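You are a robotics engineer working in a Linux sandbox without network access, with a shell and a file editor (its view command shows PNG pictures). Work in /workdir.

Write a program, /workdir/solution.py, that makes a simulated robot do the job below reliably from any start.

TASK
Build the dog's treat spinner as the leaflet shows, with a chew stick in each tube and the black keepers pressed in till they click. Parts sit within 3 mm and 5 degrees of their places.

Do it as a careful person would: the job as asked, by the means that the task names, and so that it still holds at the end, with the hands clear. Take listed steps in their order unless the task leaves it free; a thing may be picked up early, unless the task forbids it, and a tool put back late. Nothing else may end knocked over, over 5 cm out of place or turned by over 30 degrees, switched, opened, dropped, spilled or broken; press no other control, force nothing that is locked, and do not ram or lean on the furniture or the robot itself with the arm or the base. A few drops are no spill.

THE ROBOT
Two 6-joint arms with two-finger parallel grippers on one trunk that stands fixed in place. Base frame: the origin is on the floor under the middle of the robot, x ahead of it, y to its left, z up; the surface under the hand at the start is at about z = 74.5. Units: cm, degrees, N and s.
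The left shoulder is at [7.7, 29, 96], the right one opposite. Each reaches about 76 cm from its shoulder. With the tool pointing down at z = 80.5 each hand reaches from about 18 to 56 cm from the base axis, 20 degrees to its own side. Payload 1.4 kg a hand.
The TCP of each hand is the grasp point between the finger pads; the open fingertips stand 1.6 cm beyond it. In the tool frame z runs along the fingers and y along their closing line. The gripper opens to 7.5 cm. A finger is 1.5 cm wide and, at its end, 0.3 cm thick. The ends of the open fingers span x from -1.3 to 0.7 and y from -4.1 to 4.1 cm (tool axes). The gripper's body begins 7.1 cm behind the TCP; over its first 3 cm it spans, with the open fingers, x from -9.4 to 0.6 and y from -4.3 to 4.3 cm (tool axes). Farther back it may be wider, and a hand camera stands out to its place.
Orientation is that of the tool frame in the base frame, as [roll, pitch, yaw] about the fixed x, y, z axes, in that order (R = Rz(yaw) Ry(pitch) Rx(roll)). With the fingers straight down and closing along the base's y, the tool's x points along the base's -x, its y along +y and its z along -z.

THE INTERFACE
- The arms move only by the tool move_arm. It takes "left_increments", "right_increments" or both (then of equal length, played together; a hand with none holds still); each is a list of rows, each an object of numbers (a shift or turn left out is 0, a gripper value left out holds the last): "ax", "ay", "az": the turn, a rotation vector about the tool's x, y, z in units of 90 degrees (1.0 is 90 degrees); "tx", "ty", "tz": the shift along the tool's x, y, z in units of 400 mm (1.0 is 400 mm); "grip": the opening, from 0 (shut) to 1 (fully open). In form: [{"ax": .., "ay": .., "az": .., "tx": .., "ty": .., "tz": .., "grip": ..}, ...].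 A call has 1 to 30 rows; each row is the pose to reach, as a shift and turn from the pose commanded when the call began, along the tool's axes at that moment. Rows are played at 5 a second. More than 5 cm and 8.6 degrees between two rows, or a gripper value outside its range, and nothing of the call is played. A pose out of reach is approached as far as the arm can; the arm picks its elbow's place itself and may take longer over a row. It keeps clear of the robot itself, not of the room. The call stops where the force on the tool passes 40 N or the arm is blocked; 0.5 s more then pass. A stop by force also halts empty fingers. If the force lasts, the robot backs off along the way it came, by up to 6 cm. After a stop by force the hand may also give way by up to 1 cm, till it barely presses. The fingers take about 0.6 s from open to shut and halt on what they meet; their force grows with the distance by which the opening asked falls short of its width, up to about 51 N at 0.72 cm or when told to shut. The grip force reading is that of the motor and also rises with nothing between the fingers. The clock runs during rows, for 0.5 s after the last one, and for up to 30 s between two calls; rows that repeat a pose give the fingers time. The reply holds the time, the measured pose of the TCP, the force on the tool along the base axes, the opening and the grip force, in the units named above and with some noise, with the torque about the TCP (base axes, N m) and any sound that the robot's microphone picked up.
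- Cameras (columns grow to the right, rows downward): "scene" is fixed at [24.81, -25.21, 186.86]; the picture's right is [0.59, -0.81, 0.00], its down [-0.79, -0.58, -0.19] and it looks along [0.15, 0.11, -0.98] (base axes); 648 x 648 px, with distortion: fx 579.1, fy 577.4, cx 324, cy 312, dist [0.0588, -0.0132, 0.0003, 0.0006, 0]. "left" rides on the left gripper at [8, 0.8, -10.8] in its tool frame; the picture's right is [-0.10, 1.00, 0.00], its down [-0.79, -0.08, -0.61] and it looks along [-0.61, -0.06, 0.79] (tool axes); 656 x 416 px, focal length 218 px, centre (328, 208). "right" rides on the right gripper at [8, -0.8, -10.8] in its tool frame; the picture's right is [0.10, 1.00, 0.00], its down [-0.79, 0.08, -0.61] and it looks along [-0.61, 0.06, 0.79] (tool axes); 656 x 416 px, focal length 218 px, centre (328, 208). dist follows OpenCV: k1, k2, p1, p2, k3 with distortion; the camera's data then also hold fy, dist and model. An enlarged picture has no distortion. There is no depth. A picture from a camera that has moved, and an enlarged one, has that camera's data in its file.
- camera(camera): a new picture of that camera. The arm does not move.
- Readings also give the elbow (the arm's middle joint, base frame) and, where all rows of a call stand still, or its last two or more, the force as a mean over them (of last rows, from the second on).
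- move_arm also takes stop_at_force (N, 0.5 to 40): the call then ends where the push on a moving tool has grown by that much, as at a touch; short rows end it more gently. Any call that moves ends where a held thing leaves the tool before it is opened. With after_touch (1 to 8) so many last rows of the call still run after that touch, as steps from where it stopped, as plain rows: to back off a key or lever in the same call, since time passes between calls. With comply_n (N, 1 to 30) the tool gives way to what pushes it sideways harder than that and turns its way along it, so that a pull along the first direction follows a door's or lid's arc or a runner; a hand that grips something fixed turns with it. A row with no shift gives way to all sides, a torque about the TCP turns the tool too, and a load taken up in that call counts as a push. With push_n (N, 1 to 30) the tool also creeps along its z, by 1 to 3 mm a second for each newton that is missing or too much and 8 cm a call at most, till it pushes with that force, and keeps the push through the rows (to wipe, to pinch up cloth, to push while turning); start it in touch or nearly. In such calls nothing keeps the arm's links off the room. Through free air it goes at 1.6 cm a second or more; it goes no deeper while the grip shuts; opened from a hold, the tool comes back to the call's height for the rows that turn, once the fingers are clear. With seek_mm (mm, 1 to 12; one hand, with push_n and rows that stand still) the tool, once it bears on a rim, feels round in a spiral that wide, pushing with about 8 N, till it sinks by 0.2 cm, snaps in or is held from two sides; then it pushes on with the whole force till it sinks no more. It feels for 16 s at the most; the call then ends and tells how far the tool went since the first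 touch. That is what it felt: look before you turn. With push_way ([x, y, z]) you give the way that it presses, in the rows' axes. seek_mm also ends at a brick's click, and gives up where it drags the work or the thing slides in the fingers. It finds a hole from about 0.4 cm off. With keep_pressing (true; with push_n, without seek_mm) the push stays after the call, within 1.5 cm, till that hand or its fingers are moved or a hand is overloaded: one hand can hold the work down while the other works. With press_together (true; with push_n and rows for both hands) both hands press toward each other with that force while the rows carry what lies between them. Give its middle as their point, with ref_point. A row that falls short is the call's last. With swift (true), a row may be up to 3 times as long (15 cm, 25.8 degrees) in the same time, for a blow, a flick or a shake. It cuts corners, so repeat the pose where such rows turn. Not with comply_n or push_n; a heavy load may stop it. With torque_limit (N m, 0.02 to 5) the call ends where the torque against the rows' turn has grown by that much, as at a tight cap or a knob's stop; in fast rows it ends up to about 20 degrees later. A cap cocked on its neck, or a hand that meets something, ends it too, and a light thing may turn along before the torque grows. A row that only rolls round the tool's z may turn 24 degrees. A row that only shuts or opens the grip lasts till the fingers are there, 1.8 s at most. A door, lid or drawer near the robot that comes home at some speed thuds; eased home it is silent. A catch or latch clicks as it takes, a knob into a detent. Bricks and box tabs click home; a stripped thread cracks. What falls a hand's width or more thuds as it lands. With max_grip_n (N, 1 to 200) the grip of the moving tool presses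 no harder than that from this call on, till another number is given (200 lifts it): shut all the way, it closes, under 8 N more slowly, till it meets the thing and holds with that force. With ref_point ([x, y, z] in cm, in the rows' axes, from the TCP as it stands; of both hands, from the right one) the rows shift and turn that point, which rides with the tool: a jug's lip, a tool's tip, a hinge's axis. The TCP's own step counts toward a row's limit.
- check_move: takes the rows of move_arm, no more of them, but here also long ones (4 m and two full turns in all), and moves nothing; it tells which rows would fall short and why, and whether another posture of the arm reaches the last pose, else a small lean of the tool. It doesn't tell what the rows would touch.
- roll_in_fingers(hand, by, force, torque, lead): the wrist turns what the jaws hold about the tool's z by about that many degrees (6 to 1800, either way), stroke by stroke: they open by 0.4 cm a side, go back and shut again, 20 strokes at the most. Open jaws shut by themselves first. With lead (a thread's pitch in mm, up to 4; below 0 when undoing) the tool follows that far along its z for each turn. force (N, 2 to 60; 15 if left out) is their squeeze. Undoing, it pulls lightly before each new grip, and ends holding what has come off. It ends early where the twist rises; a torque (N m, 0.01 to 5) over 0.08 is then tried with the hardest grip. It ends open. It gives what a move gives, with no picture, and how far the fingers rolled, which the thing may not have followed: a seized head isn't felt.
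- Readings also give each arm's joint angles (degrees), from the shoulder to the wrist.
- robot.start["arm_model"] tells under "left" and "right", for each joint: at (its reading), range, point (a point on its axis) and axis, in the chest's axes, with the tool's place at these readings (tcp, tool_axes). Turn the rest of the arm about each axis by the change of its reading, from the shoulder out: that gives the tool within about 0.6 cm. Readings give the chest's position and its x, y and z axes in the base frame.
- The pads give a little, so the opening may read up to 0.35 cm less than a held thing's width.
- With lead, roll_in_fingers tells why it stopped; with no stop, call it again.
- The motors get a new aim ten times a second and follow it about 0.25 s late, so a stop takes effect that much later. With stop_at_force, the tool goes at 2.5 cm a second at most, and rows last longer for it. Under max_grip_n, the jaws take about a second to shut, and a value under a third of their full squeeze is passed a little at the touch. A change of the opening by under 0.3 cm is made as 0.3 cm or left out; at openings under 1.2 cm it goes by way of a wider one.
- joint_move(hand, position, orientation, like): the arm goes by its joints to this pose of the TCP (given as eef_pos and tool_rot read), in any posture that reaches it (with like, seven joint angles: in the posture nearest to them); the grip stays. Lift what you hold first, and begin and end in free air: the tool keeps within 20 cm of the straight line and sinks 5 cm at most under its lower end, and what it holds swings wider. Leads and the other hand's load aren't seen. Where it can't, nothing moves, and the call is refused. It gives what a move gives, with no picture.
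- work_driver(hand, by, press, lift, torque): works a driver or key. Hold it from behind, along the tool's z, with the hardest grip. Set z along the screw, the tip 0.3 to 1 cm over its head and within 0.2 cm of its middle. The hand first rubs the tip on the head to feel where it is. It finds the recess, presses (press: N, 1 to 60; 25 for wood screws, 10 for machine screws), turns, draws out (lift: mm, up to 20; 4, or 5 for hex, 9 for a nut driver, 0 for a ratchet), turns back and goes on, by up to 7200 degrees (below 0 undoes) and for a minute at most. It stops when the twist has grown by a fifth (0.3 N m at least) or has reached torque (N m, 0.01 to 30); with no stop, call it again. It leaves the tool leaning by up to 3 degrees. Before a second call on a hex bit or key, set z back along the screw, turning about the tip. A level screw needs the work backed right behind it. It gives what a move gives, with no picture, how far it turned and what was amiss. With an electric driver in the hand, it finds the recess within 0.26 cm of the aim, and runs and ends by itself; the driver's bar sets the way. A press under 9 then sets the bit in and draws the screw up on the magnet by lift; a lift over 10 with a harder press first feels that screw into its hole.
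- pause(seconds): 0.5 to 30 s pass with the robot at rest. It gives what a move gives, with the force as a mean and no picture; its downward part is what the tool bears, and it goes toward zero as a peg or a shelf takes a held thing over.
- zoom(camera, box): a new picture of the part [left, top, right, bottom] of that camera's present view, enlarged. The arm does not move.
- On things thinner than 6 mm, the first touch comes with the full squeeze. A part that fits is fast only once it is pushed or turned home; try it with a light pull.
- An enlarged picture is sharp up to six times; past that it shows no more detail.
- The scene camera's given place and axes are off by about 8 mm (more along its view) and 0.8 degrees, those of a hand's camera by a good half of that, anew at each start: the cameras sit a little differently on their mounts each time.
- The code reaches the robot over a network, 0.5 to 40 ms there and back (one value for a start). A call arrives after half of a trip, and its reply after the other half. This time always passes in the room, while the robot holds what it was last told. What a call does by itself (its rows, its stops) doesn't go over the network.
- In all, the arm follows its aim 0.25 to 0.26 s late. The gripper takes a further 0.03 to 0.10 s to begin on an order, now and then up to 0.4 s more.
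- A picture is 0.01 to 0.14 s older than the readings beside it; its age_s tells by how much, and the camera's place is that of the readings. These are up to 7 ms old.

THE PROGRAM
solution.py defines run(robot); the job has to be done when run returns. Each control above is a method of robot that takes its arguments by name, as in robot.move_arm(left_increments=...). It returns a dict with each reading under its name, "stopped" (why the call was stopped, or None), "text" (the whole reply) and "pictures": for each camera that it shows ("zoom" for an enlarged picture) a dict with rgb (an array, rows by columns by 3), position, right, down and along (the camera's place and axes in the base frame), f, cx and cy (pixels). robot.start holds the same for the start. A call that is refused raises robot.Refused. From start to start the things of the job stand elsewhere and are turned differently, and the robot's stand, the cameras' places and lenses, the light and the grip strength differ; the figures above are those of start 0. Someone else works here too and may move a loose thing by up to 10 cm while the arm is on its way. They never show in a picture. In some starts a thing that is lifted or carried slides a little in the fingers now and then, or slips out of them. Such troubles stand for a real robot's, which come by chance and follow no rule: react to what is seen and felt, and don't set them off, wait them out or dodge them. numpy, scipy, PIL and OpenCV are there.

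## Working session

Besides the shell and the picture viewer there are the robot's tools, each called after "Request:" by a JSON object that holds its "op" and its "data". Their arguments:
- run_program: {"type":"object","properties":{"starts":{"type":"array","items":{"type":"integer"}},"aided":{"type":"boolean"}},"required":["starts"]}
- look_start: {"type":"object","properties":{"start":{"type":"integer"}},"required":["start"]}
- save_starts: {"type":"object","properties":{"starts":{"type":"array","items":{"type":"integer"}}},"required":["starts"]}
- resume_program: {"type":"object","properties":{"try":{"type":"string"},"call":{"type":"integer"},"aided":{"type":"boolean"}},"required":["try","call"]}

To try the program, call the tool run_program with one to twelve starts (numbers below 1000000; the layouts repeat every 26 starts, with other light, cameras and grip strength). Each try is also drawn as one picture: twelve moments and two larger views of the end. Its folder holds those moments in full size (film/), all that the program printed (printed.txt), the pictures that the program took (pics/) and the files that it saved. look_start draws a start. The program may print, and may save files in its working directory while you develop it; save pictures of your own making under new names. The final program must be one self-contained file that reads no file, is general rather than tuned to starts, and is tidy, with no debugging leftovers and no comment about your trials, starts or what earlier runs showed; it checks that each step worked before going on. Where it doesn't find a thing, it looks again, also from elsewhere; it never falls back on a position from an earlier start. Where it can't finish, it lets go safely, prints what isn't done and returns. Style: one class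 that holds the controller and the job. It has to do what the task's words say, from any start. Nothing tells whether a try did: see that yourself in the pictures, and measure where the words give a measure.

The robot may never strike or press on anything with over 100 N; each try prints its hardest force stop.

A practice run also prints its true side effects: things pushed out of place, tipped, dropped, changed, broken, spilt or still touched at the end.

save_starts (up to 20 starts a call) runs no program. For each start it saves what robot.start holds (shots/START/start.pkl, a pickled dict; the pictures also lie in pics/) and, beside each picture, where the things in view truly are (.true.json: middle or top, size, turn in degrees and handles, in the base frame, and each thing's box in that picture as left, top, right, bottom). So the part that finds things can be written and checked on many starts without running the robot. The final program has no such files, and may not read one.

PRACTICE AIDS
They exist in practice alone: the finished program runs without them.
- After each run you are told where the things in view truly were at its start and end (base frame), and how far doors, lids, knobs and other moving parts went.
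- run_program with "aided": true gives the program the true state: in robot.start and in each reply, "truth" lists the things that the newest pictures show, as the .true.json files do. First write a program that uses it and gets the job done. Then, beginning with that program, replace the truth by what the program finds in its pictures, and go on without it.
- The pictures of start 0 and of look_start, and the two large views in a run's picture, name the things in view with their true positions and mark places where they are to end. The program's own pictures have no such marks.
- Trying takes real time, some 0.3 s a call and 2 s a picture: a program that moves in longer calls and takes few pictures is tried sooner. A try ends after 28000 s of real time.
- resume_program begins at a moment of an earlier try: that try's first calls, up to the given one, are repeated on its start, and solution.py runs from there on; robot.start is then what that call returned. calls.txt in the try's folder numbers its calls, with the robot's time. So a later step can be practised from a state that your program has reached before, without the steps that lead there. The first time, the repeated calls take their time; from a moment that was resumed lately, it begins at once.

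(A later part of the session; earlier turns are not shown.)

View /workdir/tmp/a.png

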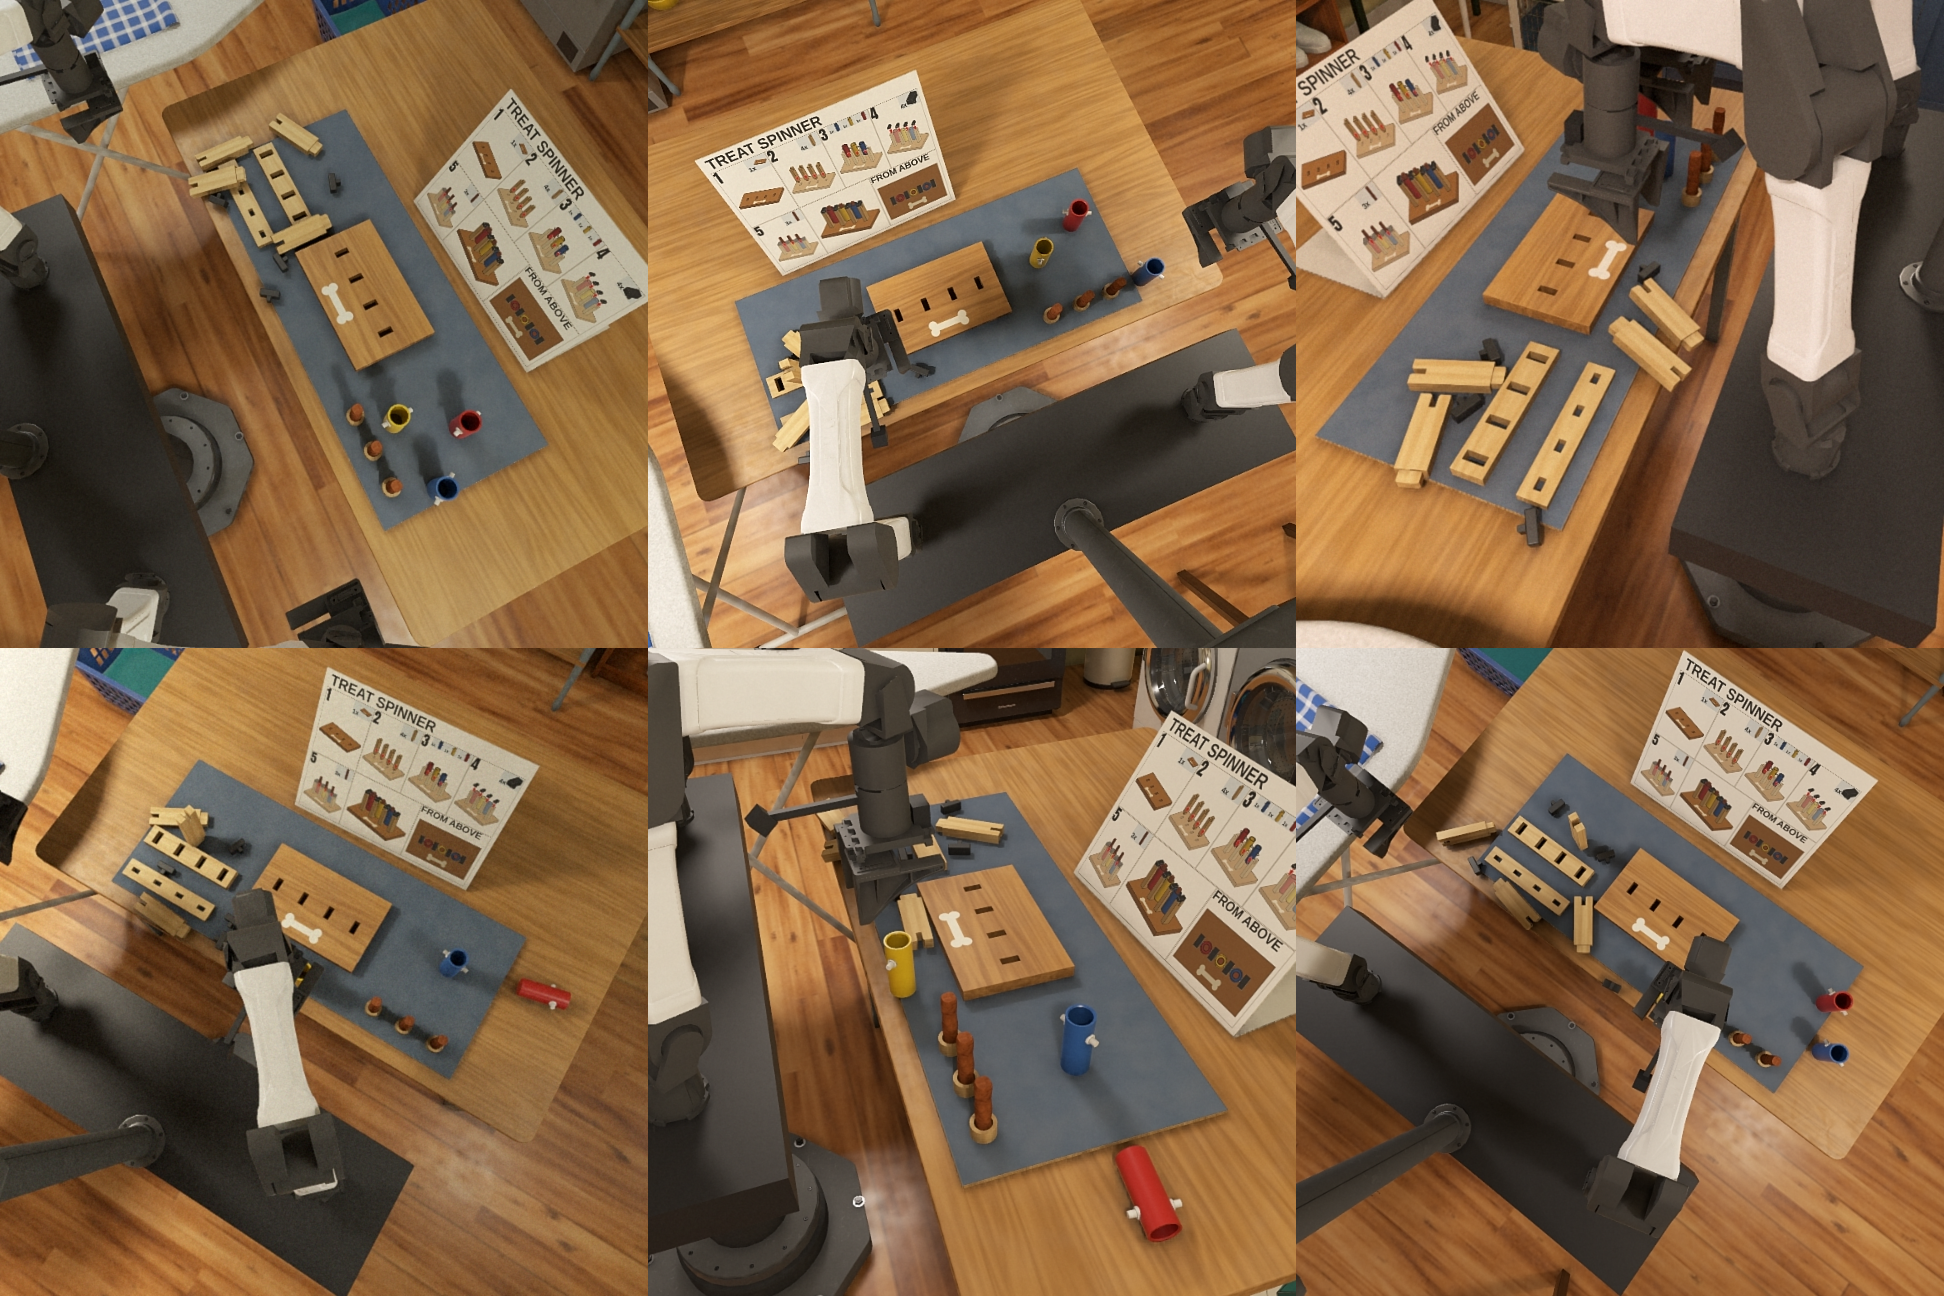

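```bash
cd /workdir; cat > tools/tab.py <<'E'
import json,sys,pickle
def things(s):
    out={}
    for c in ['scene','left','right']:
        for t in json.load(open(f'/workdir/shots/{s}/pics/000_{c}.true.json'))['things']:
            out[(t['name'],tuple(t.get('centre',t.get('top',[0]))))]=t
    return sorted(out.values(),key=lambda t:t['name'])
if __name__=='__main__':
  for s in map(int,sys.argv[1:]):
    T=things(s)
    d=pickle.load(open(f'shots/{s}/start.pkl','rb'))
    print('==',s,d['left_eef_pos'],d['right_eef_pos'],d['pictures']['scene']['position'],d['pictures']['scene']['f'],d['pictures']['left']['f'],d['pictures']['left']['rgb'].shape)
    for n in sorted(set(t['name'] for t in T)):
        if n[:4] not in('axle','fork','trea','spin'): continue
        if 'work' in n: continue
        print('  ',n[:6],' | '.join('%.1f %.1f %.1f y%d t%d'%(*t['centre'],t.get('yaw',0),t.get('tilt',0)) for t in T if t['name']==n), set(tuple(t['size']) for t in T if t['name']==n) if tuple([t for t in T if t['name']==n][0]['size']) not in [(1.8,4,2.4),(1.8,4,12.4),(27,17,2.2),(6,3.8,9.5)] else '')
    print('   other',set(t['name'] for t in T if t['name'][:4] not in('axle','fork','trea','spin','chew')))
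E
python3 tools/tab.py $(seq 0 25)
```

```text
== 0 [31.0, 12.42, 97.6] [33.77, -20.48, 97.62] [ 24.81 -25.21 186.86] 579.1 218.1 (416, 656, 3)
   axle k 32.9 34.9 75.7 y100 t70 | 35.6 5.3 76.2 y93 t90 | 57.5 12.2 76.2 y-69 t90 | 38.2 13.2 76.6 y-90 t0 
   forked 54.1 8.8 81.5 y98 t0 | 34.3 20.0 76.7 y0 t108 | 51.4 21.4 76.2 y82 t90 | 53.7 32.4 76.2 y-122 t90 
   spinne 50.7 -7.5 76.4 y-90 t0 
   treat  44.7 -54.8 76.4 y-13 t90 | 53.7 -30.2 80.0 y-141 t0 | 52.7 -38.9 80.0 y133 t0 
   other set()
== 1 [32.0, 23.2, 97.61] [28.24, -43.29, 97.56] [ 18.18 -16.52 185.73] 624.3 218.1 (416, 656, 3)
   axle k 34.1 36.6 76.2 y178 t90 | 38.4 18.4 76.2 y40 t90 | 52.3 34.2 76.2 y105 t90 | 36.6 45.1 75.8 y90 t77 
   forked 54.8 40.0 76.2 y49 t90 | 36.7 27.3 77.3 y-1 t90 | 35.2 -2.3 76.2 y-10 t90 | 48.6 19.2 77.0 y92 t90 
   spinne 50.7 2.5 76.4 y-90 t0 
   treat  50.5 -38.2 80.0 y-172 t0 | 44.1 -22.6 80.0 y97 t0 | 41.2 -45.3 76.4 y166 t90 
   other set()
== 2 [25.24, 47.32, 97.55] [27.04, -45.31, 97.61] [ 36.21 -30.49 185.36] 586.9 218.1 (416, 656, 3)
   axle k 49.3 15.8 76.2 y7 t90 | 43.4 34.6 76.2 y180 t108 | 43.8 10.2 76.2 y-174 t90 | 66.9 27.3 76.2 y-20 t90 
   forked 44.7 38.4 76.9 y0 t107 | 64.6 41.4 76.2 y-73 t90 | 49.1 44.6 75.9 y-90 t90 | 55.5 19.5 77.1 y-89 t90 
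   treat  64.5 -28.8 80.0 y15 t0 | 54.1 -22.6 80.0 y3 t0 | 55.5 -36.5 80.0 y-149 t0 
   other {'ironing board', 'tea towel'}
== 3 [32.21, 22.63, 97.63] [29.44, -41.02, 97.57] [ 21.32  10.13 184.93] 509.7 218.1 (416, 656, 3)
   axle k 25.6 44.3 75.4 y173 t90 | 45.5 41.8 76.2 y-10 t90 | 41.6 24.3 76.2 y76 t90 | 32.8 17.3 76.2 y138 t90 
   forked 45.8 37.1 77.4 y180 t78 | 41.7 39.2 81.5 y-90 t0 | 32.5 43.4 77.3 y-6 t90 | 29.1 31.9 76.2 y8 t90 
   spinne 45.7 7.5 76.4 y-90 t0 
   treat  50.8 -26.4 80.0 y-116 t0 | 45.9 -16.2 80.0 y145 t0 | 33.6 -35.4 79.2 y-148 t0 
   other set()
== 4 [30.56, 13.27, 97.59] [31.62, -10.7, 97.64] [  9.73  72.64 149.54] 677.4 218.1 (416, 656, 3)
   axle k 47.1 33.4 76.2 y-24 t90 | 32.1 44.9 75.9 y90 t82 | 34.0 1.5 76.2 y-20 t90 | 48.5 24.7 76.2 y49 t90 
   forked 49.3 39.5 76.2 y-72 t90 | 50.3 29.5 76.2 y17 t90 | 28.5 16.2 76.2 y0 t102 | 28.1 8.8 76.1 y0 t79 
   spinne 45.7 2.5 76.4 y-90 t0 
   treat  47.2 -34.3 80.0 y180 t0 | 45.2 -16.1 80.0 y-149 t0 | 40.4 -24.4 80.0 y88 t0 
   other set()
== 5 [24.56, 47.93, 97.51] [25.9, -8.49, 99.75] [ 19.14 -24.38 192.15] 579.6 218.1 (416, 656, 3)
   axle k 41.5 29.5 76.2 y-179 t90 | 34.4 11.0 76.2 y146 t90 | 38.8 10.8 76.2 y176 t90 | 53.7 18.8 76.2 y-113 t90 
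   forked 53.0 33.6 76.2 y105 t90 | 37.7 -0.8 81.5 y-54 t0 | 32.7 24.1 76.0 y0 t89 | 50.9 27.5 81.5 y78 t1 
   treat  58.3 -51.2 76.4 y-168 t90 | 36.1 -8.3 80.0 y-107 t0 | 53.5 -32.7 80.0 y-105 t0 
   other {'ironing board', 'tea towel'}
== 6 [25.91, 46.37, 97.53] [29.54, -15.55, 97.61] [ 22.48 -85.16 149.29] 719.8 218.1 (416, 656, 3)
   axle k 54.9 35.3 76.2 y105 t90 | 42.7 20.8 76.2 y-5 t90 | 37.3 11.6 76.2 y-154 t90 | 52.6 20.7 76.2 y73 t90 
   forked 32.4 38.0 75.9 y0 t93 | 34.8 26.3 76.9 y0 t106 | 56.0 26.0 76.2 y-31 t90 | 39.8 3.2 76.2 y-87 t90 
   spinne 50.7 -2.5 76.4 y-90 t0 
   treat  52.6 -50.9 76.4 y175 t90 | 34.6 -10.7 80.0 y-133 t0 | 52.7 -31.4 80.0 y-69 t0 
   other {'tea towel'}
== 7 [28.68, 42.16, 97.3] [33.74, -20.52, 97.61] [ 27.51 -13.66 187.44] 520.6 218.1 (416, 656, 3)
   axle k 60.7 27.4 76.2 y80 t90 | 39.3 32.5 76.2 y165 t90 | 36.0 -7.5 75.7 y-169 t180 | 58.1 10.8 76.2 y-126 t90 
   forked 42.9 5.5 76.2 y31 t90 | 37.7 20.4 76.0 y0 t93 | 43.6 38.7 76.5 y52 t90 | 57.3 17.6 81.5 y156 t0 
   treat  60.8 -46.2 80.0 y67 t0 | 40.4 -18.8 80.0 y10 t0 | 52.0 -51.5 79.2 y-112 t0 
   other {'ironing board', 'tea towel'}
== 8 [22.6, 49.9, 97.56] [28.8, -42.08, 97.49] [ 15.88 -10.83 182.17] 626.5 218.1 (416, 656, 3)
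   axle k 37.2 39.8 75.4 y164 t90 | 42.0 17.2 76.2 y-119 t90 | 40.8 8.8 76.2 y15 t90 | 57.3 28.8 76.2 y-102 t90 
   forked 57.6 38.7 76.2 y-94 t90 | 46.1 33.0 77.9 y-145 t75 | 60.7 48.6 76.2 y-86 t90 | 41.7 23.4 76.8 y90 t94 
   treat  60.4 -32.1 80.0 y-11 t0 | 42.3 1.2 80.0 y-101 t0 | 60.5 -21.1 80.0 y62 t0 
   other {'ironing board', 'tea towel'}
== 9 [27.78, 43.8, 101.66] [24.12, -48.34, 97.5] [ 28.72 -12.   186.45] 430.9 218.1 (416, 656, 3)
   axle k 56.1 30.8 76.2 y81 t90 | 39.8 34.9 75.4 y99 t90 | 47.4 17.3 76.2 y15 t90 | 42.9 7.3 76.2 y10 t90 
   forked 60.7 15.0 76.2 y28 t90 | 60.9 25.1 76.2 y-3 t90 | 57.7 27.0 78.0 y-149 t90 | 39.1 0.1 76.2 y-16 t90 
   treat  59.7 -34.1 80.0 y-84 t0 | 41.3 -14.7 80.0 y-172 t0 | 55.0 -46.1 80.0 y-165 t0 
   other {'ironing board', 'tea towel'}
== 10 [29.75, 25.93, 97.57] [29.42, -40.61, 97.25] [ 31.52   8.61 188.38] 478.7 218.1 (416, 656, 3)
   axle k 60.9 33.5 76.2 y151 t90 | 43.6 23.6 76.2 y25 t90 | 39.8 29.6 76.2 y123 t90 | 39.9 6.9 76.2 y-130 t90 
   forked 53.3 45.2 77.8 y19 t90 | 39.0 48.6 76.2 y-32 t90 | 48.6 52.5 75.8 y-118 t90 | 50.9 36.8 77.8 y178 t90 
   spinne 55.7 7.5 76.4 y-90 t0 
   treat  58.8 -23.5 80.0 y158 t0 | 59.2 -14.6 80.0 y67 t0 | 49.0 -30.4 80.0 y115 t0 
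   other set()
== 11 [27.12, 3.86, 97.6] [31.73, -23.3, 97.63] [  8.17 -84.15 155.58] 664.0 218.1 (416, 656, 3)
   axle k 36.8 1.5 76.2 y146 t90 | 38.8 29.4 75.8 y90 t59 | 37.7 -17.9 76.2 y-60 t90 | 32.7 7.0 76.0 y180 t98 
   forked 55.4 15.5 76.2 y-99 t90 | 34.7 -5.5 76.2 y-5 t90 | 32.4 28.7 75.9 y-22 t90 | 35.3 19.0 77.1 y180 t106 
   spinne 50.7 -12.5 76.4 y-90 t0 
   treat  43.7 -60.4 76.4 y-5 t90 | 36.3 -25.2 80.0 y-10 t0 | 52.4 -39.8 80.0 y5 t0 
   other set()
== 12 [26.13, 7.78, 102.36] [24.97, -47.74, 102.53] [ 22.85  65.85 148.66] 691.1 218.1 (416, 656, 3)
   axle k 34.2 31.8 76.2 y146 t90 | 51.9 36.5 76.2 y7 t90 | 53.2 14.5 76.2 y-62 t90 | 34.9 -14.1 76.2 y-167 t90 
   forked 39.2 25.1 77.3 y14 t90 | 51.8 27.5 76.2 y77 t90 | 34.4 10.3 76.2 y-16 t90 | 35.3 -1.2 76.2 y0 t90 
   spinne 50.7 -2.5 76.4 y-90 t0 
   treat  45.8 -32.6 80.0 y23 t0 | 49.9 -23.7 80.0 y-27 t0 | 56.3 -42.1 80.0 y-106 t0 
   other set()
== 13 [25.88, 8.68, 101.04] [30.86, -13.01, 100.28] [ -20.19 -140.09  172.25] 892.1 218.1 (416, 656, 3)
   axle k 31.4 14.7 75.7 y-168 t180 | 52.3 34.1 76.0 y90 t92 | 36.3 34.9 75.9 y90 t83 | 34.8 -3.7 76.2 y171 t90 
   forked 42.3 19.1 76.2 y80 t90 | 45.6 8.5 76.2 y-172 t90 | 55.3 19.6 76.2 y-36 t90 | 35.9 3.6 76.2 y1 t90 
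   spinne 50.7 -7.5 76.4 y-90 t0 
   treat  35.4 -48.1 80.0 y-158 t0 | 37.3 -22.1 80.0 y35 t0 | 49.0 -34.6 80.0 y-40 t0 
   other set()
== 14 [28.05, 43.11, 97.32] [28.7, -16.9, 103.02] [  7.51 -18.82 186.6 ] 526.7 218.1 (416, 656, 3)
   axle k 34.2 32.8 76.2 y139 t90 | 40.9 5.9 76.2 y-15 t90 | 51.0 27.5 76.2 y91 t90 | 56.4 32.2 76.2 y79 t90 
   forked 52.9 17.2 76.2 y98 t90 | 45.4 4.9 78.4 y93 t90 | 46.9 40.5 75.4 y-104 t90 | 35.3 -3.4 76.2 y21 t90 
   treat  37.4 -55.1 76.4 y-3 t90 | 55.9 -31.4 80.0 y76 t0 | 56.0 -47.9 80.0 y130 t0 
   other {'ironing board', 'tea towel'}
== 15 [27.27, 2.49, 97.63] [32.16, -22.88, 101.51] [ 18.54 -32.07 182.94] 627.5 218.1 (416, 656, 3)
   axle k 33.9 27.5 76.2 y172 t90 | 42.2 20.5 76.2 y-21 t90 | 34.3 -8.2 76.2 y-136 t90 | 38.9 0.7 76.2 y93 t90 
   forked 34.8 9.3 76.2 y-31 t90 | 53.3 23.4 76.2 y-65 t90 | 34.7 19.1 81.5 y-74 t0 | 51.5 7.3 78.0 y-90 t71 
   spinne 50.7 -7.5 76.4 y-90 t0 
   treat  51.3 -36.1 80.0 y-160 t0 | 53.8 -28.3 80.0 y89 t0 | 42.7 -55.7 76.4 y-163 t90 
   other set()
== 16 [29.41, 15.74, 97.6] [27.35, -44.17, 97.45] [ 17.48   4.68 190.42] 534.6 218.1 (416, 656, 3)
   axle k 38.3 6.9 76.2 y-92 t90 | 33.0 39.6 75.4 y147 t90 | 37.1 13.8 76.2 y-106 t90 | 55.2 15.1 76.2 y-114 t90 
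   forked 54.7 37.0 76.2 y-74 t90 | 36.0 43.1 75.7 y49 t90 | 52.6 24.5 76.2 y-84 t90 | 42.5 42.9 76.2 y46 t90 
   spinne 50.7 -2.5 76.4 y-90 t0 
   treat  48.8 -51.5 76.4 y179 t90 | 49.1 -24.3 80.0 y-138 t0 | 55.2 -32.1 80.0 y91 t0 
   other set()
== 17 [31.89, 9.95, 97.63] [31.17, -12.13, 97.6] [ -12.02 -119.18  118.3 ] 892.1 218.1 (416, 656, 3)
   axle k 53.8 13.3 76.2 y83 t90 | 43.2 34.3 76.0 y90 t102 | 32.4 8.1 75.9 y180 t81 | 38.3 -5.2 76.2 y18 t90 
   forked 43.2 23.6 81.5 y-8 t0 | 34.7 15.4 76.9 y180 t104 | 54.5 31.1 76.2 y-69 t90 | 56.4 24.4 81.5 y-76 t0 
   spinne 50.7 -7.5 76.4 y-90 t0 
   treat  41.5 -47.6 80.0 y20 t0 | 34.6 -21.5 80.0 y-173 t0 | 52.3 -41.0 80.0 y-83 t0 
   other set()
== 18 [33.51, 20.96, 97.59] [27.31, -44.34, 97.56] [ 21.27 -34.88 180.9 ] 670.2 218.1 (416, 656, 3)
   axle k 43.1 33.9 76.2 y-23 t90 | 32.6 19.0 75.8 y-178 t110 | 38.2 23.7 76.6 y-90 t0 | 36.7 13.9 76.2 y-79 t90 
   forked 50.4 33.0 81.5 y167 t0 | 52.9 24.6 76.2 y-68 t90 | 54.8 15.3 76.2 y12 t90 | 38.2 12.5 77.4 y-35 t90 
   spinne 50.7 -2.5 76.4 y-90 t0 
   treat  35.3 -50.9 76.4 y176 t90 | 34.1 -9.3 80.0 y118 t0 | 54.1 -28.6 80.0 y132 t0 
   other set()
== 19 [32.95, 21.85, 97.6] [27.31, -44.26, 100.4] [ 25.05   8.36 185.12] 463.1 218.1 (416, 656, 3)
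   axle k 43.4 32.3 76.2 y179 t90 | 66.4 27.1 76.2 y84 t90 | 47.2 -0.6 76.2 y-99 t90 | 43.0 18.5 76.0 y180 t103 
   forked 44.7 39.4 76.1 y-90 t85 | 44.6 6.0 76.2 y-23 t90 | 62.8 33.1 76.2 y67 t90 | 56.4 36.6 77.8 y-80 t90 
   spinne 60.7 -2.5 76.4 y-90 t0 
   treat  59.7 -41.8 80.0 y12 t0 | 46.1 -15.3 80.0 y-161 t0 | 54.6 -33.5 80.0 y-126 t0 
   other set()
== 20 [30.86, 24.67, 97.6] [29.8, -40.01, 97.24] [ 24.34 -17.34 184.96] 648.0 218.1 (416, 656, 3)
   axle k 55.4 27.9 76.2 y151 t90 | 54.9 40.3 76.2 y1 t90 | 35.3 17.8 76.2 y155 t90 | 42.1 34.3 76.2 y133 t90 
   forked 50.8 43.8 77.1 y180 t88 | 32.8 28.0 76.0 y0 t89 | 32.6 48.6 75.9 y-24 t90 | 40.3 18.9 77.4 y-12 t90 
   spinne 50.7 7.5 76.4 y-90 t0 
   treat  52.5 -35.4 79.2 y-117 t0 | 37.8 4.3 80.0 y82 t0 | 51.0 -22.2 80.0 y171 t0 
   other set()
== 21 [27.36, 44.5, 97.5] [29.25, -16.19, 101.08] [ 30.09   4.27 191.75] 494.6 218.1 (416, 656, 3)
   axle k 44.0 4.9 76.2 y-164 t90 | 66.1 24.5 76.2 y-46 t90 | 45.4 10.2 76.2 y107 t90 | 52.6 22.4 76.2 y160 t90 
   forked 45.3 14.1 77.0 y180 t107 | 42.2 21.9 75.9 y0 t94 | 46.0 -3.6 76.2 y-11 t90 | 63.5 10.7 76.2 y-148 t90 
   treat  49.4 -55.3 76.4 y169 t90 | 45.2 -10.7 80.0 y-131 t0 | 59.6 -34.8 80.0 y-69 t0 
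   other {'ironing board', 'tea towel'}
== 22 [27.37, 44.07, 97.23] [24.47, -47.92, 97.64] [ 17.85  -4.5  192.81] 513.4 218.1 (416, 656, 3)
   axle k 29.4 27.4 76.2 y153 t90 | 44.5 4.6 76.2 y-39 t90 | 36.8 6.1 76.2 y104 t90 | 30.3 4.5 76.2 y-6 t90 
   forked 53.3 19.2 81.5 y-65 t0 | 49.1 5.2 77.5 y66 t75 | 32.9 -4.0 76.2 y-89 t90 | 53.6 24.5 81.5 y124 t0 
   treat  43.6 -44.0 80.0 y101 t0 | 33.3 -13.3 80.0 y87 t0 | 28.2 -61.8 76.4 y-18 t90 
   other {'ironing board', 'tea towel'}
== 23 [27.03, 4.4, 97.58] [28.84, -27.01, 97.6] [   8.27 -102.27  124.23] 638.2 218.1 (416, 656, 3)
   axle k 48.6 20.4 76.2 y164 t90 | 31.0 8.1 76.2 y133 t90 | 27.9 14.8 76.0 y-180 t100 | 27.3 -1.9 75.9 y-180 t85 
   forked 37.5 20.0 81.5 y94 t1 | 27.4 24.4 75.9 y0 t92 | 46.7 7.4 77.9 y90 t72 | 32.9 -13.5 76.2 y-88 t90 
   spinne 45.7 -7.5 76.4 y-90 t0 
   treat  52.3 -56.1 76.4 y25 t90 | 48.2 -32.2 80.0 y98 t0 | 44.2 -40.2 80.0 y-66 t0 
   other set()
== 24 [24.17, 48.17, 97.55] [27.66, -43.9, 100.83] [ 22.05   2.85 186.92] 479.0 218.1 (416, 656, 3)
   axle k 47.3 45.7 75.7 y61 t180 | 57.8 44.8 75.9 y90 t81 | 44.4 31.5 76.2 y50 t90 | 41.2 38.4 75.4 y-171 t90 
   forked 45.6 34.8 77.7 y-93 t90 | 66.1 42.7 76.2 y-52 t90 | 64.8 32.0 76.2 y-41 t90 | 49.3 8.2 81.5 y-21 t0 
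   treat  56.0 -28.8 80.0 y111 t0 | 47.6 -10.5 80.0 y-14 t0 | 64.9 -33.0 80.0 y97 t0 
   other {'ironing board', 'tea towel'}
== 25 [27.11, 44.54, 97.8] [29.31, -16.37, 102.99] [ 10.57 -97.69 123.49] 598.7 218.1 (416, 656, 3)
   axle k 56.7 20.4 76.2 y102 t90 | 52.5 25.7 76.2 y-11 t90 | 34.2 -3.3 76.2 y140 t90 | 38.4 1.9 76.2 y-106 t90 
   forked 39.0 47.0 75.4 y-49 t90 | 35.3 22.8 77.0 y180 t106 | 56.5 15.5 81.5 y129 t0 | 38.9 14.1 81.5 y-72 t0 
   treat  53.9 -30.7 80.0 y2 t0 | 45.2 -28.3 80.0 y-99 t0 | 61.5 -50.2 76.4 y-150 t90 
   other {'ironing board', 'tea towel'}
```

Request:
{"op": "run_program", "data": {"starts": [4], "aided": true}}

```text
start 4: the program ran to its end; ended at 0 s after 10 calls; force stops 0; side effects: none; picture: runs/004_start4/film.png
truly, at the start (base frame, cm): forked post middle [49.3, 39.5, 76.2], turned -72.0 degrees; forked post middle [50.3, 29.5, 76.2], turned 17.0 degrees; forked post middle [28.5, 16.2, 76.2], turned 0.0 degrees; forked post middle [28.1, 8.8, 76.1], turned 0.0 degrees; treat tube middle [47.2, -34.3, 80.0], turned 180.0 degrees; chew stick middle [33.2, -18.5, 80.1], turned -90.0 degrees; treat tube middle [45.2, -16.1, 80.0], turned -149.0 degrees; chew stick middle [33.2, -25.5, 80.1], turned -90.0 degrees; treat tube middle [40.4, -24.4, 80.0], turned 88.0 degrees; chew stick middle [33.2, -32.5, 80.1], turned -90.0 degrees; axle keeper middle [47.1, 33.4, 76.2], turned -24.0 degrees; axle keeper middle [32.1, 44.9, 75.9], turned 90.0 degrees; axle keeper middle [34.0, 1.5, 76.2], turned -20.0 degrees; axle keeper middle [48.5, 24.7, 76.2], turned 49.0 degrees; spinner work board middle [45.7, 2.5, 75.9], turned -90.0 degrees; spinner base middle [45.7, 2.5, 76.4], turned -90.0 degrees
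truly, at the end (base frame, cm): forked post middle [49.3, 39.5, 76.2], turned -72.0 degrees; forked post middle [50.3, 29.5, 76.2], turned 17.0 degrees; forked post middle [28.5, 16.2, 76.2], turned 0.0 degrees; forked post middle [28.1, 8.8, 76.1], turned 0.0 degrees; treat tube middle [47.2, -34.3, 80.0], turned 180.0 degrees; chew stick middle [33.2, -18.5, 80.1], turned -90.0 degrees; treat tube middle [45.2, -16.1, 80.0], turned -149.0 degrees; chew stick middle [33.2, -25.5, 80.1], turned -90.0 degrees; treat tube middle [40.4, -24.4, 80.0], turned 88.0 degrees; chew stick middle [33.2, -32.5, 80.1], turned -90.0 degrees; axle keeper middle [47.1, 33.4, 76.2], turned -24.0 degrees; axle keeper middle [32.1, 44.9, 75.9], turned 90.0 degrees; axle keeper middle [34.0, 1.5, 76.2], turned -20.0 degrees; axle keeper middle [48.5, 24.7, 76.2], turned 49.0 degrees; spinner work board middle [45.7, 2.5, 75.9], turned -90.0 degrees; spinner base middle [45.7, 2.5, 76.4], turned -90.0 degrees
ruth', 'pictures']
0.43933844566345215 3.61 times; it has an f, cx and cy of its own {'position': array([  9.73,  72.64, 149.54]), 'right': array([-0.9304, -0.3666,  0.    ]), 'down': array([-0.2676,  0.679 , -0.6836]), 'along': array([ 0.2506, -0.636 , -0.7299]), 'f': 2443.1, 'cx': 875.9, 'cy': -28.7, 'age_s': 0.088, 'rgb': (648, 648, 3)} ['stopped', 'text', '3.61 times; it has an f, cx and cy of its own', 'truth', 'pictures']
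0.4594712257385254 4.62 times; it has an f, cx and cy of its own {'position': array([  9.73,  72.64, 149.54]), 'right': array([-0.9304, -0.3666,  0.    ]), 'down': array([-0.2676,  0.679 , -0.6836]), 'along': array([ 0.2506, -0.636 , -0.7299]), 'f': 3127.3, 'cx': 112.0, 'cy': 286.8, 'age_s': 0.074, 'rgb': (648, 648, 3)} ['stopped', 'text', '4.62 times; it has an f, cx and cy of its own', 'truth', 'pictures']
0.4475083351135254 9.30 times; it has an f, cx and cy of its own {'position': array([  9.73,  72.64, 149.54]), 'right': array([-0.9304, -0.3666,  0.    ]), 'down': array([-0.2676,  0.679 , -0.6836]), 'along': array([ 0.2506, -0.636 , -0.7299]), 'f': 6299.2, 'cx': 1146.6, 'cy': -1649.0, 'age_s': 0.071, 'rgb': (648, 648, 3)} ['stopped', 'text', '9.30 times; it has an f, cx and cy of its own', 'truth', 'pictures']
0.4330892562866211 9.29 times; it has an f, cx and cy of its own {'position': array([  9.73,  72.64, 149.54]), 'right': array([-0.9304, -0.3666,  0.    ]), 'down': array([-0.2676,  0.679 , -0.6836]), 'along': array([ 0.2506, -0.636 , -0.7299]), 'f': 6291.7, 'cx': 2157.9, 'cy': -1090.1, 'age_s': 0.081, 'rgb': (648, 648, 3)} ['stopped', 'text', '9.29 times; it has an f, cx and cy of its own', 'truth', 'pictures']
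0.4353318214416504 5.40 times; it has an f, cx and cy of its own {'position': array([  9.73,  72.64, 149.54]), 'right': array([-0.9304, -0.3666,  0.    ]), 'down': array([-0.2676,  0.679 , -0.6836]), 'along': array([ 0.2506, -0.636 , -0.7299]), 'f': 3660.4, 'cx': 1205.6, 'cy': -150.8, 'age_s': 0.068, 'rgb': (648, 648, 3)} ['stopped', 'text', '5.40 times; it has an f, cx and cy of its own', 'truth', 'pictures']
0.5082883834838867 4.04 times; it has an f, cx and cy of its own {'position': array([  9.73,  72.64, 149.54]), 'right': array([-0.9304, -0.3666,  0.    ]), 'down': array([-0.2676,  0.679 , -0.6836]), 'along': array([ 0.2506, -0.636 , -0.7299]), 'f': 2739.6, 'cx': 582.1, 'cy': 493.9, 'age_s': 0.074, 'rgb': (648, 648, 3)} ['stopped', 'text', '4.04 times; it has an f, cx and cy of its own', 'truth', 'pictures']
```

```bash
cd /workdir; ls -R runs/004_start4 | head -60; cat runs/004_start4/calls.txt; cat > tools/mont.py <<'E'
import cv2,sys,numpy as np
def mont(ims,cols=3,w=None):
    if w: ims=[cv2.resize(i,(w,int(i.shape[0]*w/i.shape[1])),interpolation=cv2.INTER_AREA) for i in ims]
    H=max(i.shape[0] for i in ims);W=max(i.shape[1] for i in ims)
    rows=(len(ims)+cols-1)//cols
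    o=np.zeros((rows*H,cols*W,3),np.uint8)
    for k,i in enumerate(ims): o[k//cols*H:k//cols*H+i.shape[0],k%cols*W:k%cols*W+i.shape[1]]=i
    return o
if __name__=='__main__':
    out,cols=sys.argv[1],int(sys.argv[2])
    ims=[]
    for f in sys.argv[3:]:
        i=cv2.imread(f); cv2.putText(i,f.split('/')[-1][:-4],(3,14),0,0.5,(0,255,0),1); ims.append(i)
    cv2.imwrite(out,mont(ims,cols))
E
python3 tools/mont.py tmp/a.png 2 $(ls runs/004_start4/pics/*zoom.png | head -4);python3 tools/mont.py tmp/b.png 3 $(ls runs/004_start4/pics/*zoom.png | tail -6)
```

```text
runs/004_start4:
calls.txt
film
film.png
pics
printed.txt
solution.py

runs/004_start4/film:
00_0s.png
01_0s.png
02_0s.png
03_0s.png
04_0s.png
05_0s.png
06_0s.png
07_0s.png
08_0s.png
09_0s.png
10_0s.png
11_0s.png

runs/004_start4/pics:
000_left.json
000_left.png
000_right.json
000_right.png
000_scene.json
000_scene.png
001_zoom.json
001_zoom.png
002_zoom.json
002_zoom.png
003_zoom.json
003_zoom.png
004_zoom.json
004_zoom.png
005_zoom.json
005_zoom.png
006_zoom.json
006_zoom.png
007_zoom.json
007_zoom.png
008_zoom.json
008_zoom.png
009_zoom.json
009_zoom.png
010_zoom.json
010_zoom.png
1 0.1 s zoom
2 0.1 s zoom
3 0.1 s zoom
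4 0.1 s zoom
5 0.1 s zoom
6 0.2 s zoom
7 0.2 s zoom
8 0.2 s zoom
9 0.2 s zoom
10 0.3 s zoom
```

View /workdir/tmp/a.png

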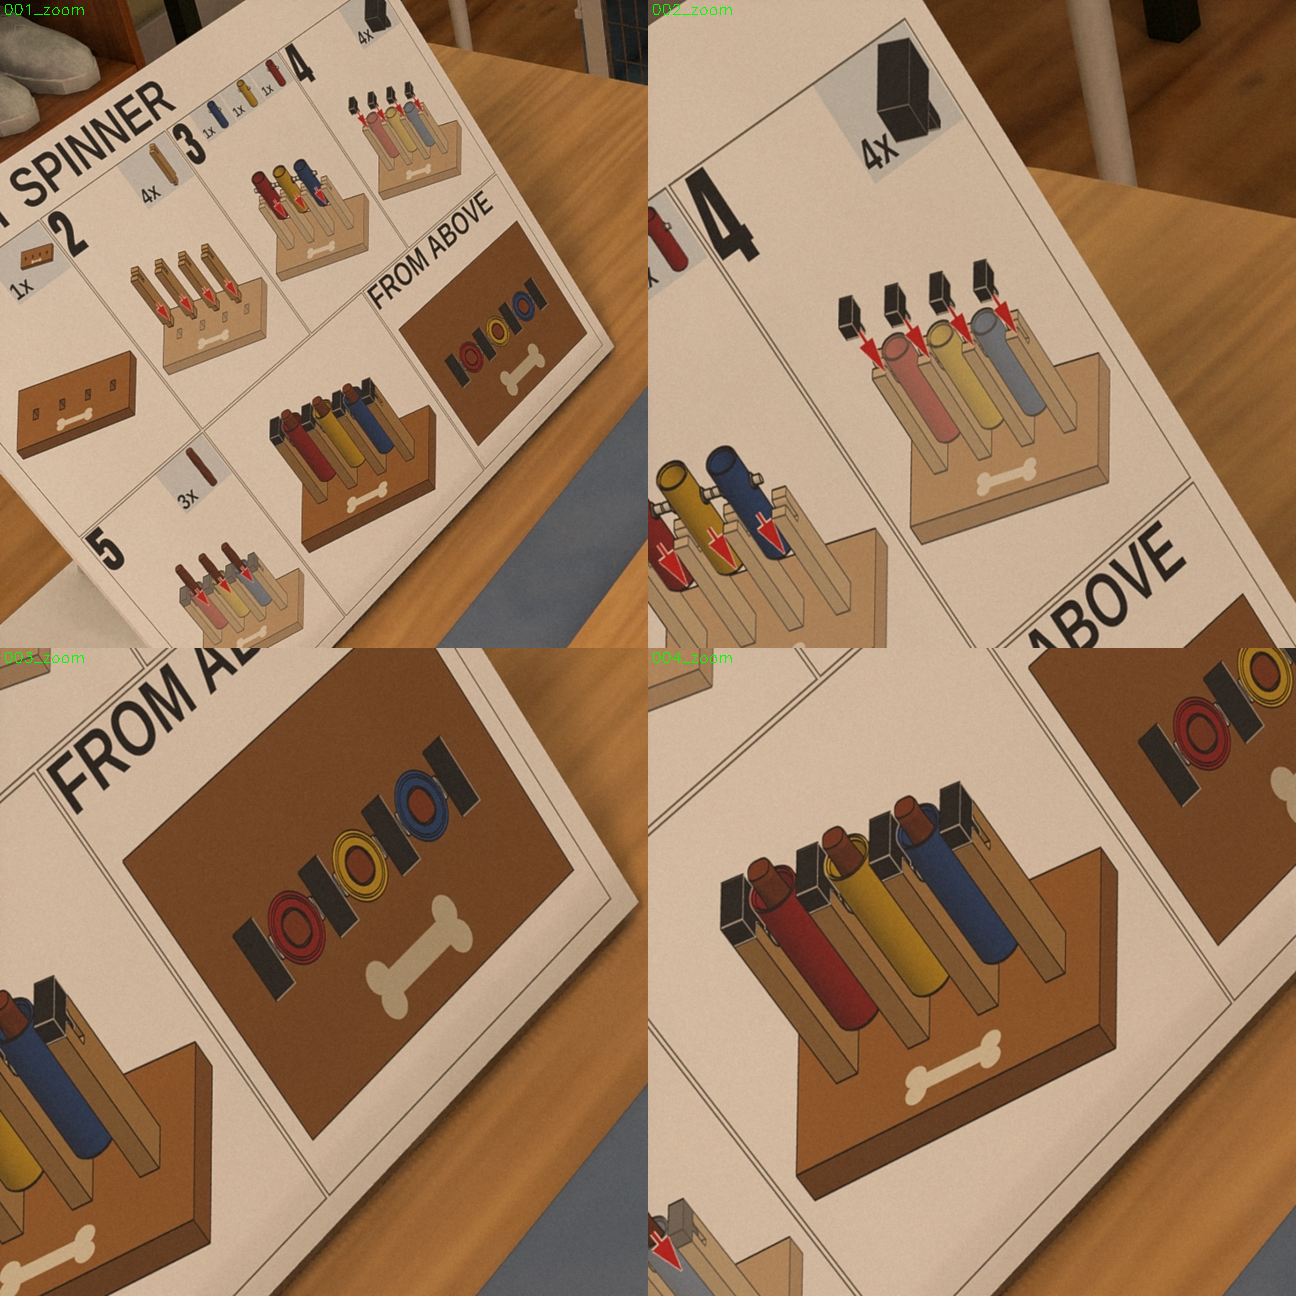

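View /workdir/tmp/b.png

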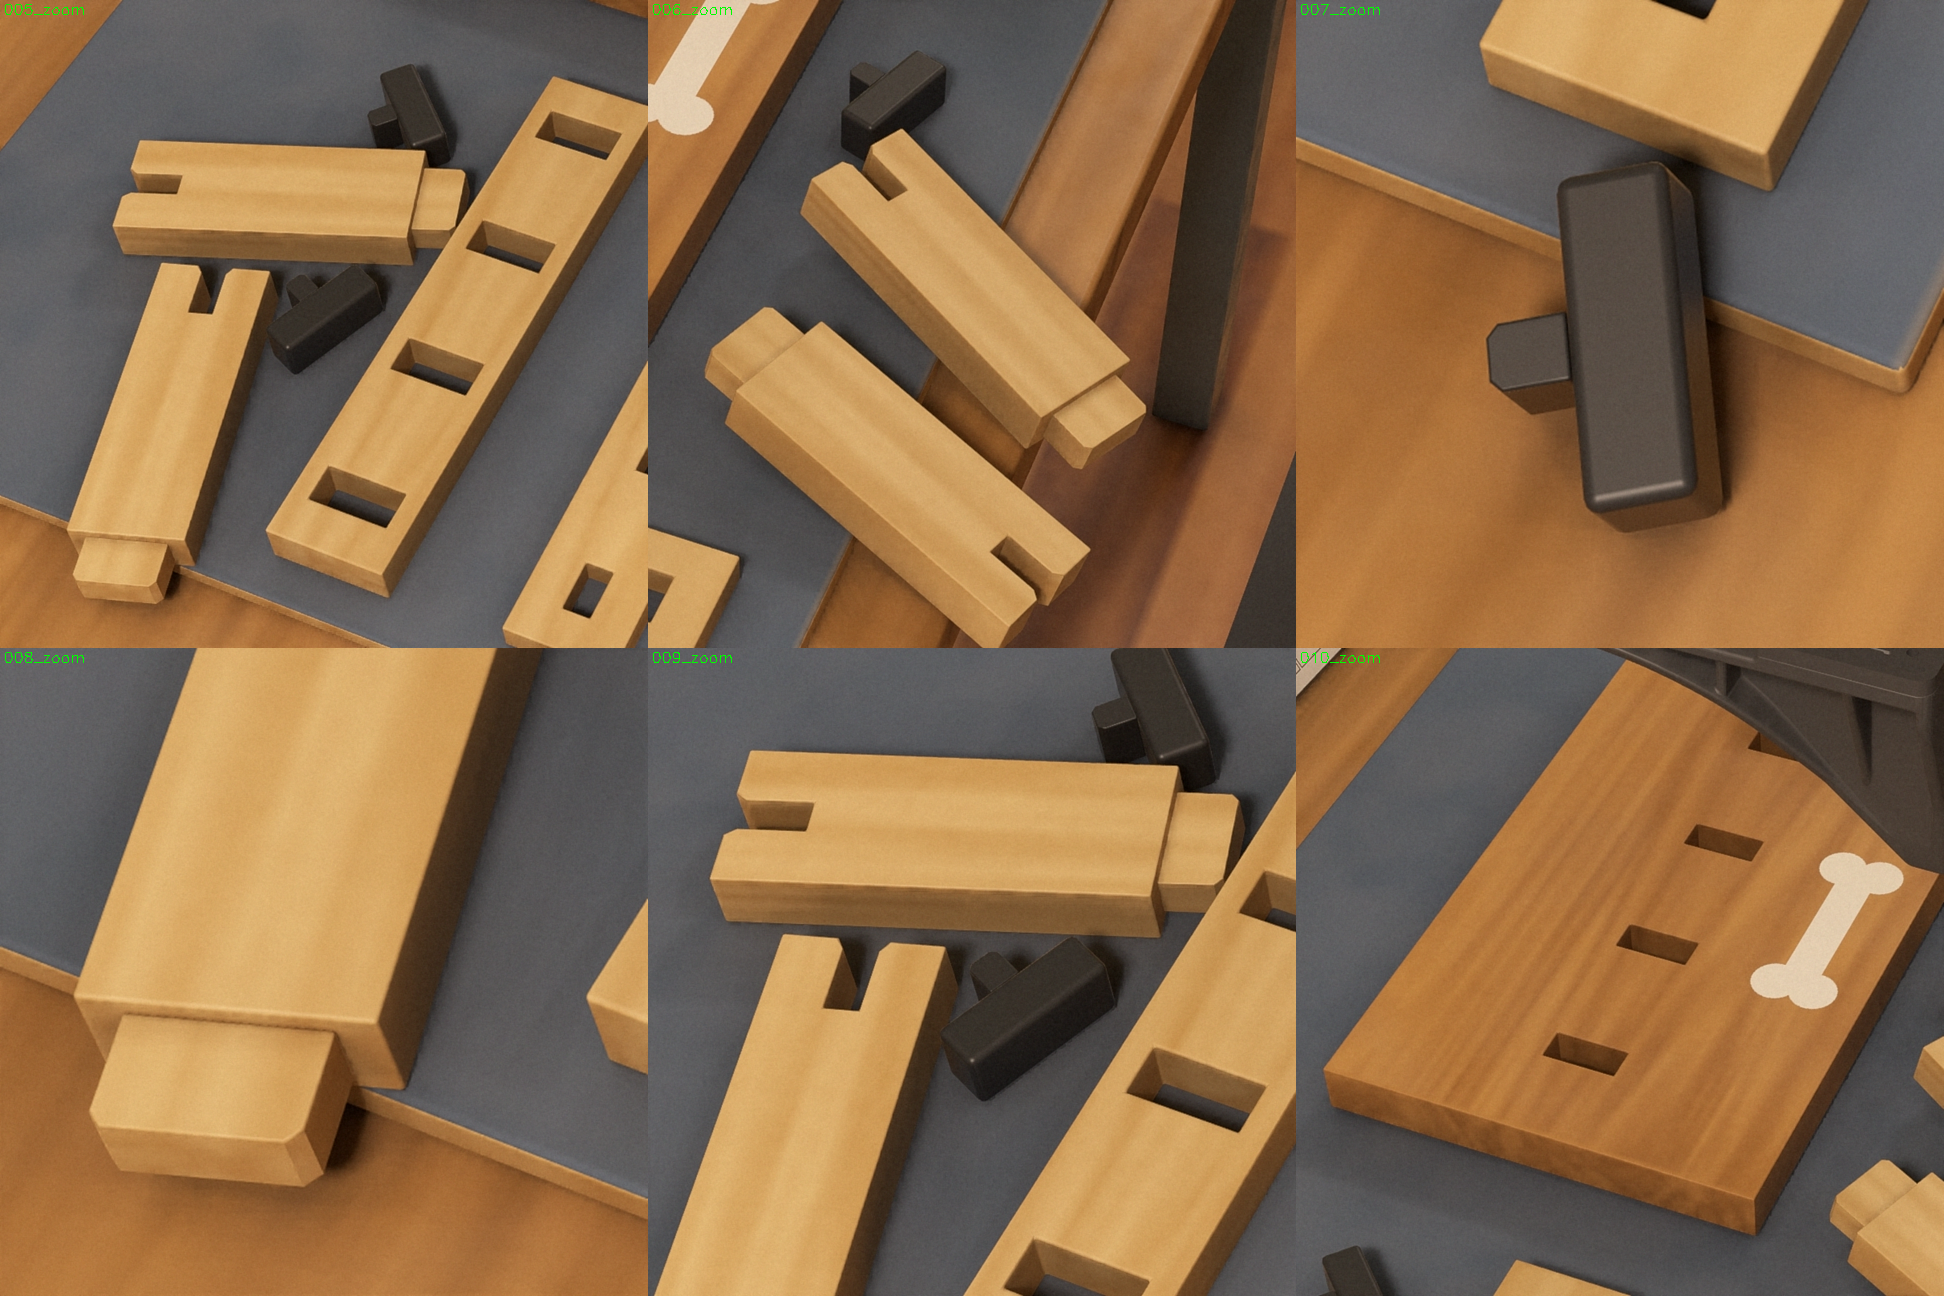

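```bash
cd /workdir; head -c 1500 runs/004_start4/printed.txt; cat > solution.py <<'E'
import pickle, time, os
import numpy as np
def run(robot):
    print(os.getcwd(), os.cpu_count())
    def T(name,**k):
        t=time.time()
        r=getattr(robot,name)(**k)
        print(name,'%.2f'%(time.time()-t),list(r['pictures'].keys()) if 'pictures' in r else None, r.get('time'))
        return r
    r=T('move_arm',left_increments=[dict(tx=-0.01*i) for i in range(1,21)])
    print(r['text']); print(list(r.keys()))
    r=T('move_arm',left_increments=[dict(tx=-0.01*i) for i in range(1,3)])
    r=T('camera',camera='left'); print(r['text'])
    r=T('camera',camera='scene')
    r=T('zoom',camera='left',box=[164,0,492,328]); print(r['text'],{k:(v if k!='rgb' else v.shape) for k,v in r['pictures']['zoom'].items()})
    r=T('zoom',camera='left',box=[164,100,492,308]); print(r['text'],{k:(v if k!='rgb' else v.shape) for k,v in r['pictures']['zoom'].items()})
    r=T('zoom',camera='left',box=[0,0,656,416]); print(r['text'],{k:(v if k!='rgb' else v.shape) for k,v in r['pictures']['zoom'].items()})
    for g in [0.53,0.24,0]:
        r=T('move_arm',left_increments=[dict(grip=g)])
        print(r['left_gripper_width'])
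        r=T('zoom',camera='left',box=[164,100,492,308])
    r=T('check_move',left_increments=[dict(tx=-0.1*i) for i in range(1,10)]); print(r['text'])
    r=T('pause',seconds=1); print(r['text'])
    r=T('joint_move',hand='right',position=[40,-20,95],orientation=[135,0,90]); print(r['text'])
    r=T('camera',camera='scene')
E
```

```text
[{'name': 'forked post', 'centre': [49.3, 39.5, 76.2], 'size': [1.8, 4.0, 12.4], 'yaw': -72.0, 'tilt': 90, 'foot_top_z': [75.3, 77.1]}, {'name': 'forked post', 'centre': [50.3, 29.5, 76.2], 'size': [1.8, 4.0, 12.4], 'yaw': 17.0, 'tilt': 90, 'foot_top_z': [75.3, 77.1]}, {'name': 'forked post', 'centre': [28.5, 16.2, 76.2], 'size': [1.8, 4.0, 12.4], 'yaw': 0.0, 'tilt': 102, 'foot_top_z': [73.8, 78.5]}, {'name': 'forked post', 'centre': [28.1, 8.8, 76.1], 'size': [1.8, 4.0, 12.4], 'yaw': 0.0, 'tilt': 79, 'foot_top_z': [73.8, 78.4]}, {'name': 'treat tube', 'centre': [47.2, -34.3, 80.0], 'size': [6.0, 3.8, 9.5], 'yaw': 180.0, 'tilt': 0, 'foot_top_z': [75.3, 84.8]}, {'name': 'chew stick', 'centre': [33.2, -18.5, 80.1], 'size': [2.0, 2.0, 9.6], 'yaw': -90.0, 'tilt': 0, 'foot_top_z': [75.3, 84.9]}, {'name': 'treat tube', 'centre': [45.2, -16.1, 80.0], 'size': [6.0, 3.8, 9.5], 'yaw': -149.0, 'tilt': 0, 'foot_top_z': [75.3, 84.8]}, {'name': 'chew stick', 'centre': [33.2, -25.5, 80.1], 'size': [2.0, 2.0, 9.6], 'yaw': -90.0, 'tilt': 0, 'foot_top_z': [75.3, 84.9]}, {'name': 'treat tube', 'centre': [40.4, -24.4, 80.0], 'size': [6.0, 3.8, 9.5], 'yaw': 88.0, 'tilt': 0, 'foot_top_z': [75.3, 84.8]}, {'name': 'chew stick', 'centre': [33.2, -32.5, 80.1], 'size': [2.0, 2.0, 9.6], 'yaw': -90.0, 'tilt': 0, 'foot_top_z': [75.3, 84.9]}, {'name': 'axle keeper', 'centre': [47.1, 33.4, 76.2], 'size': [1.8, 4.0, 2.4], 'yaw': -24.0, 'tilt': 90, 'foot_top_z': [75.3,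 77.1]}, {'name': 'axle keeper', 'centre'
```

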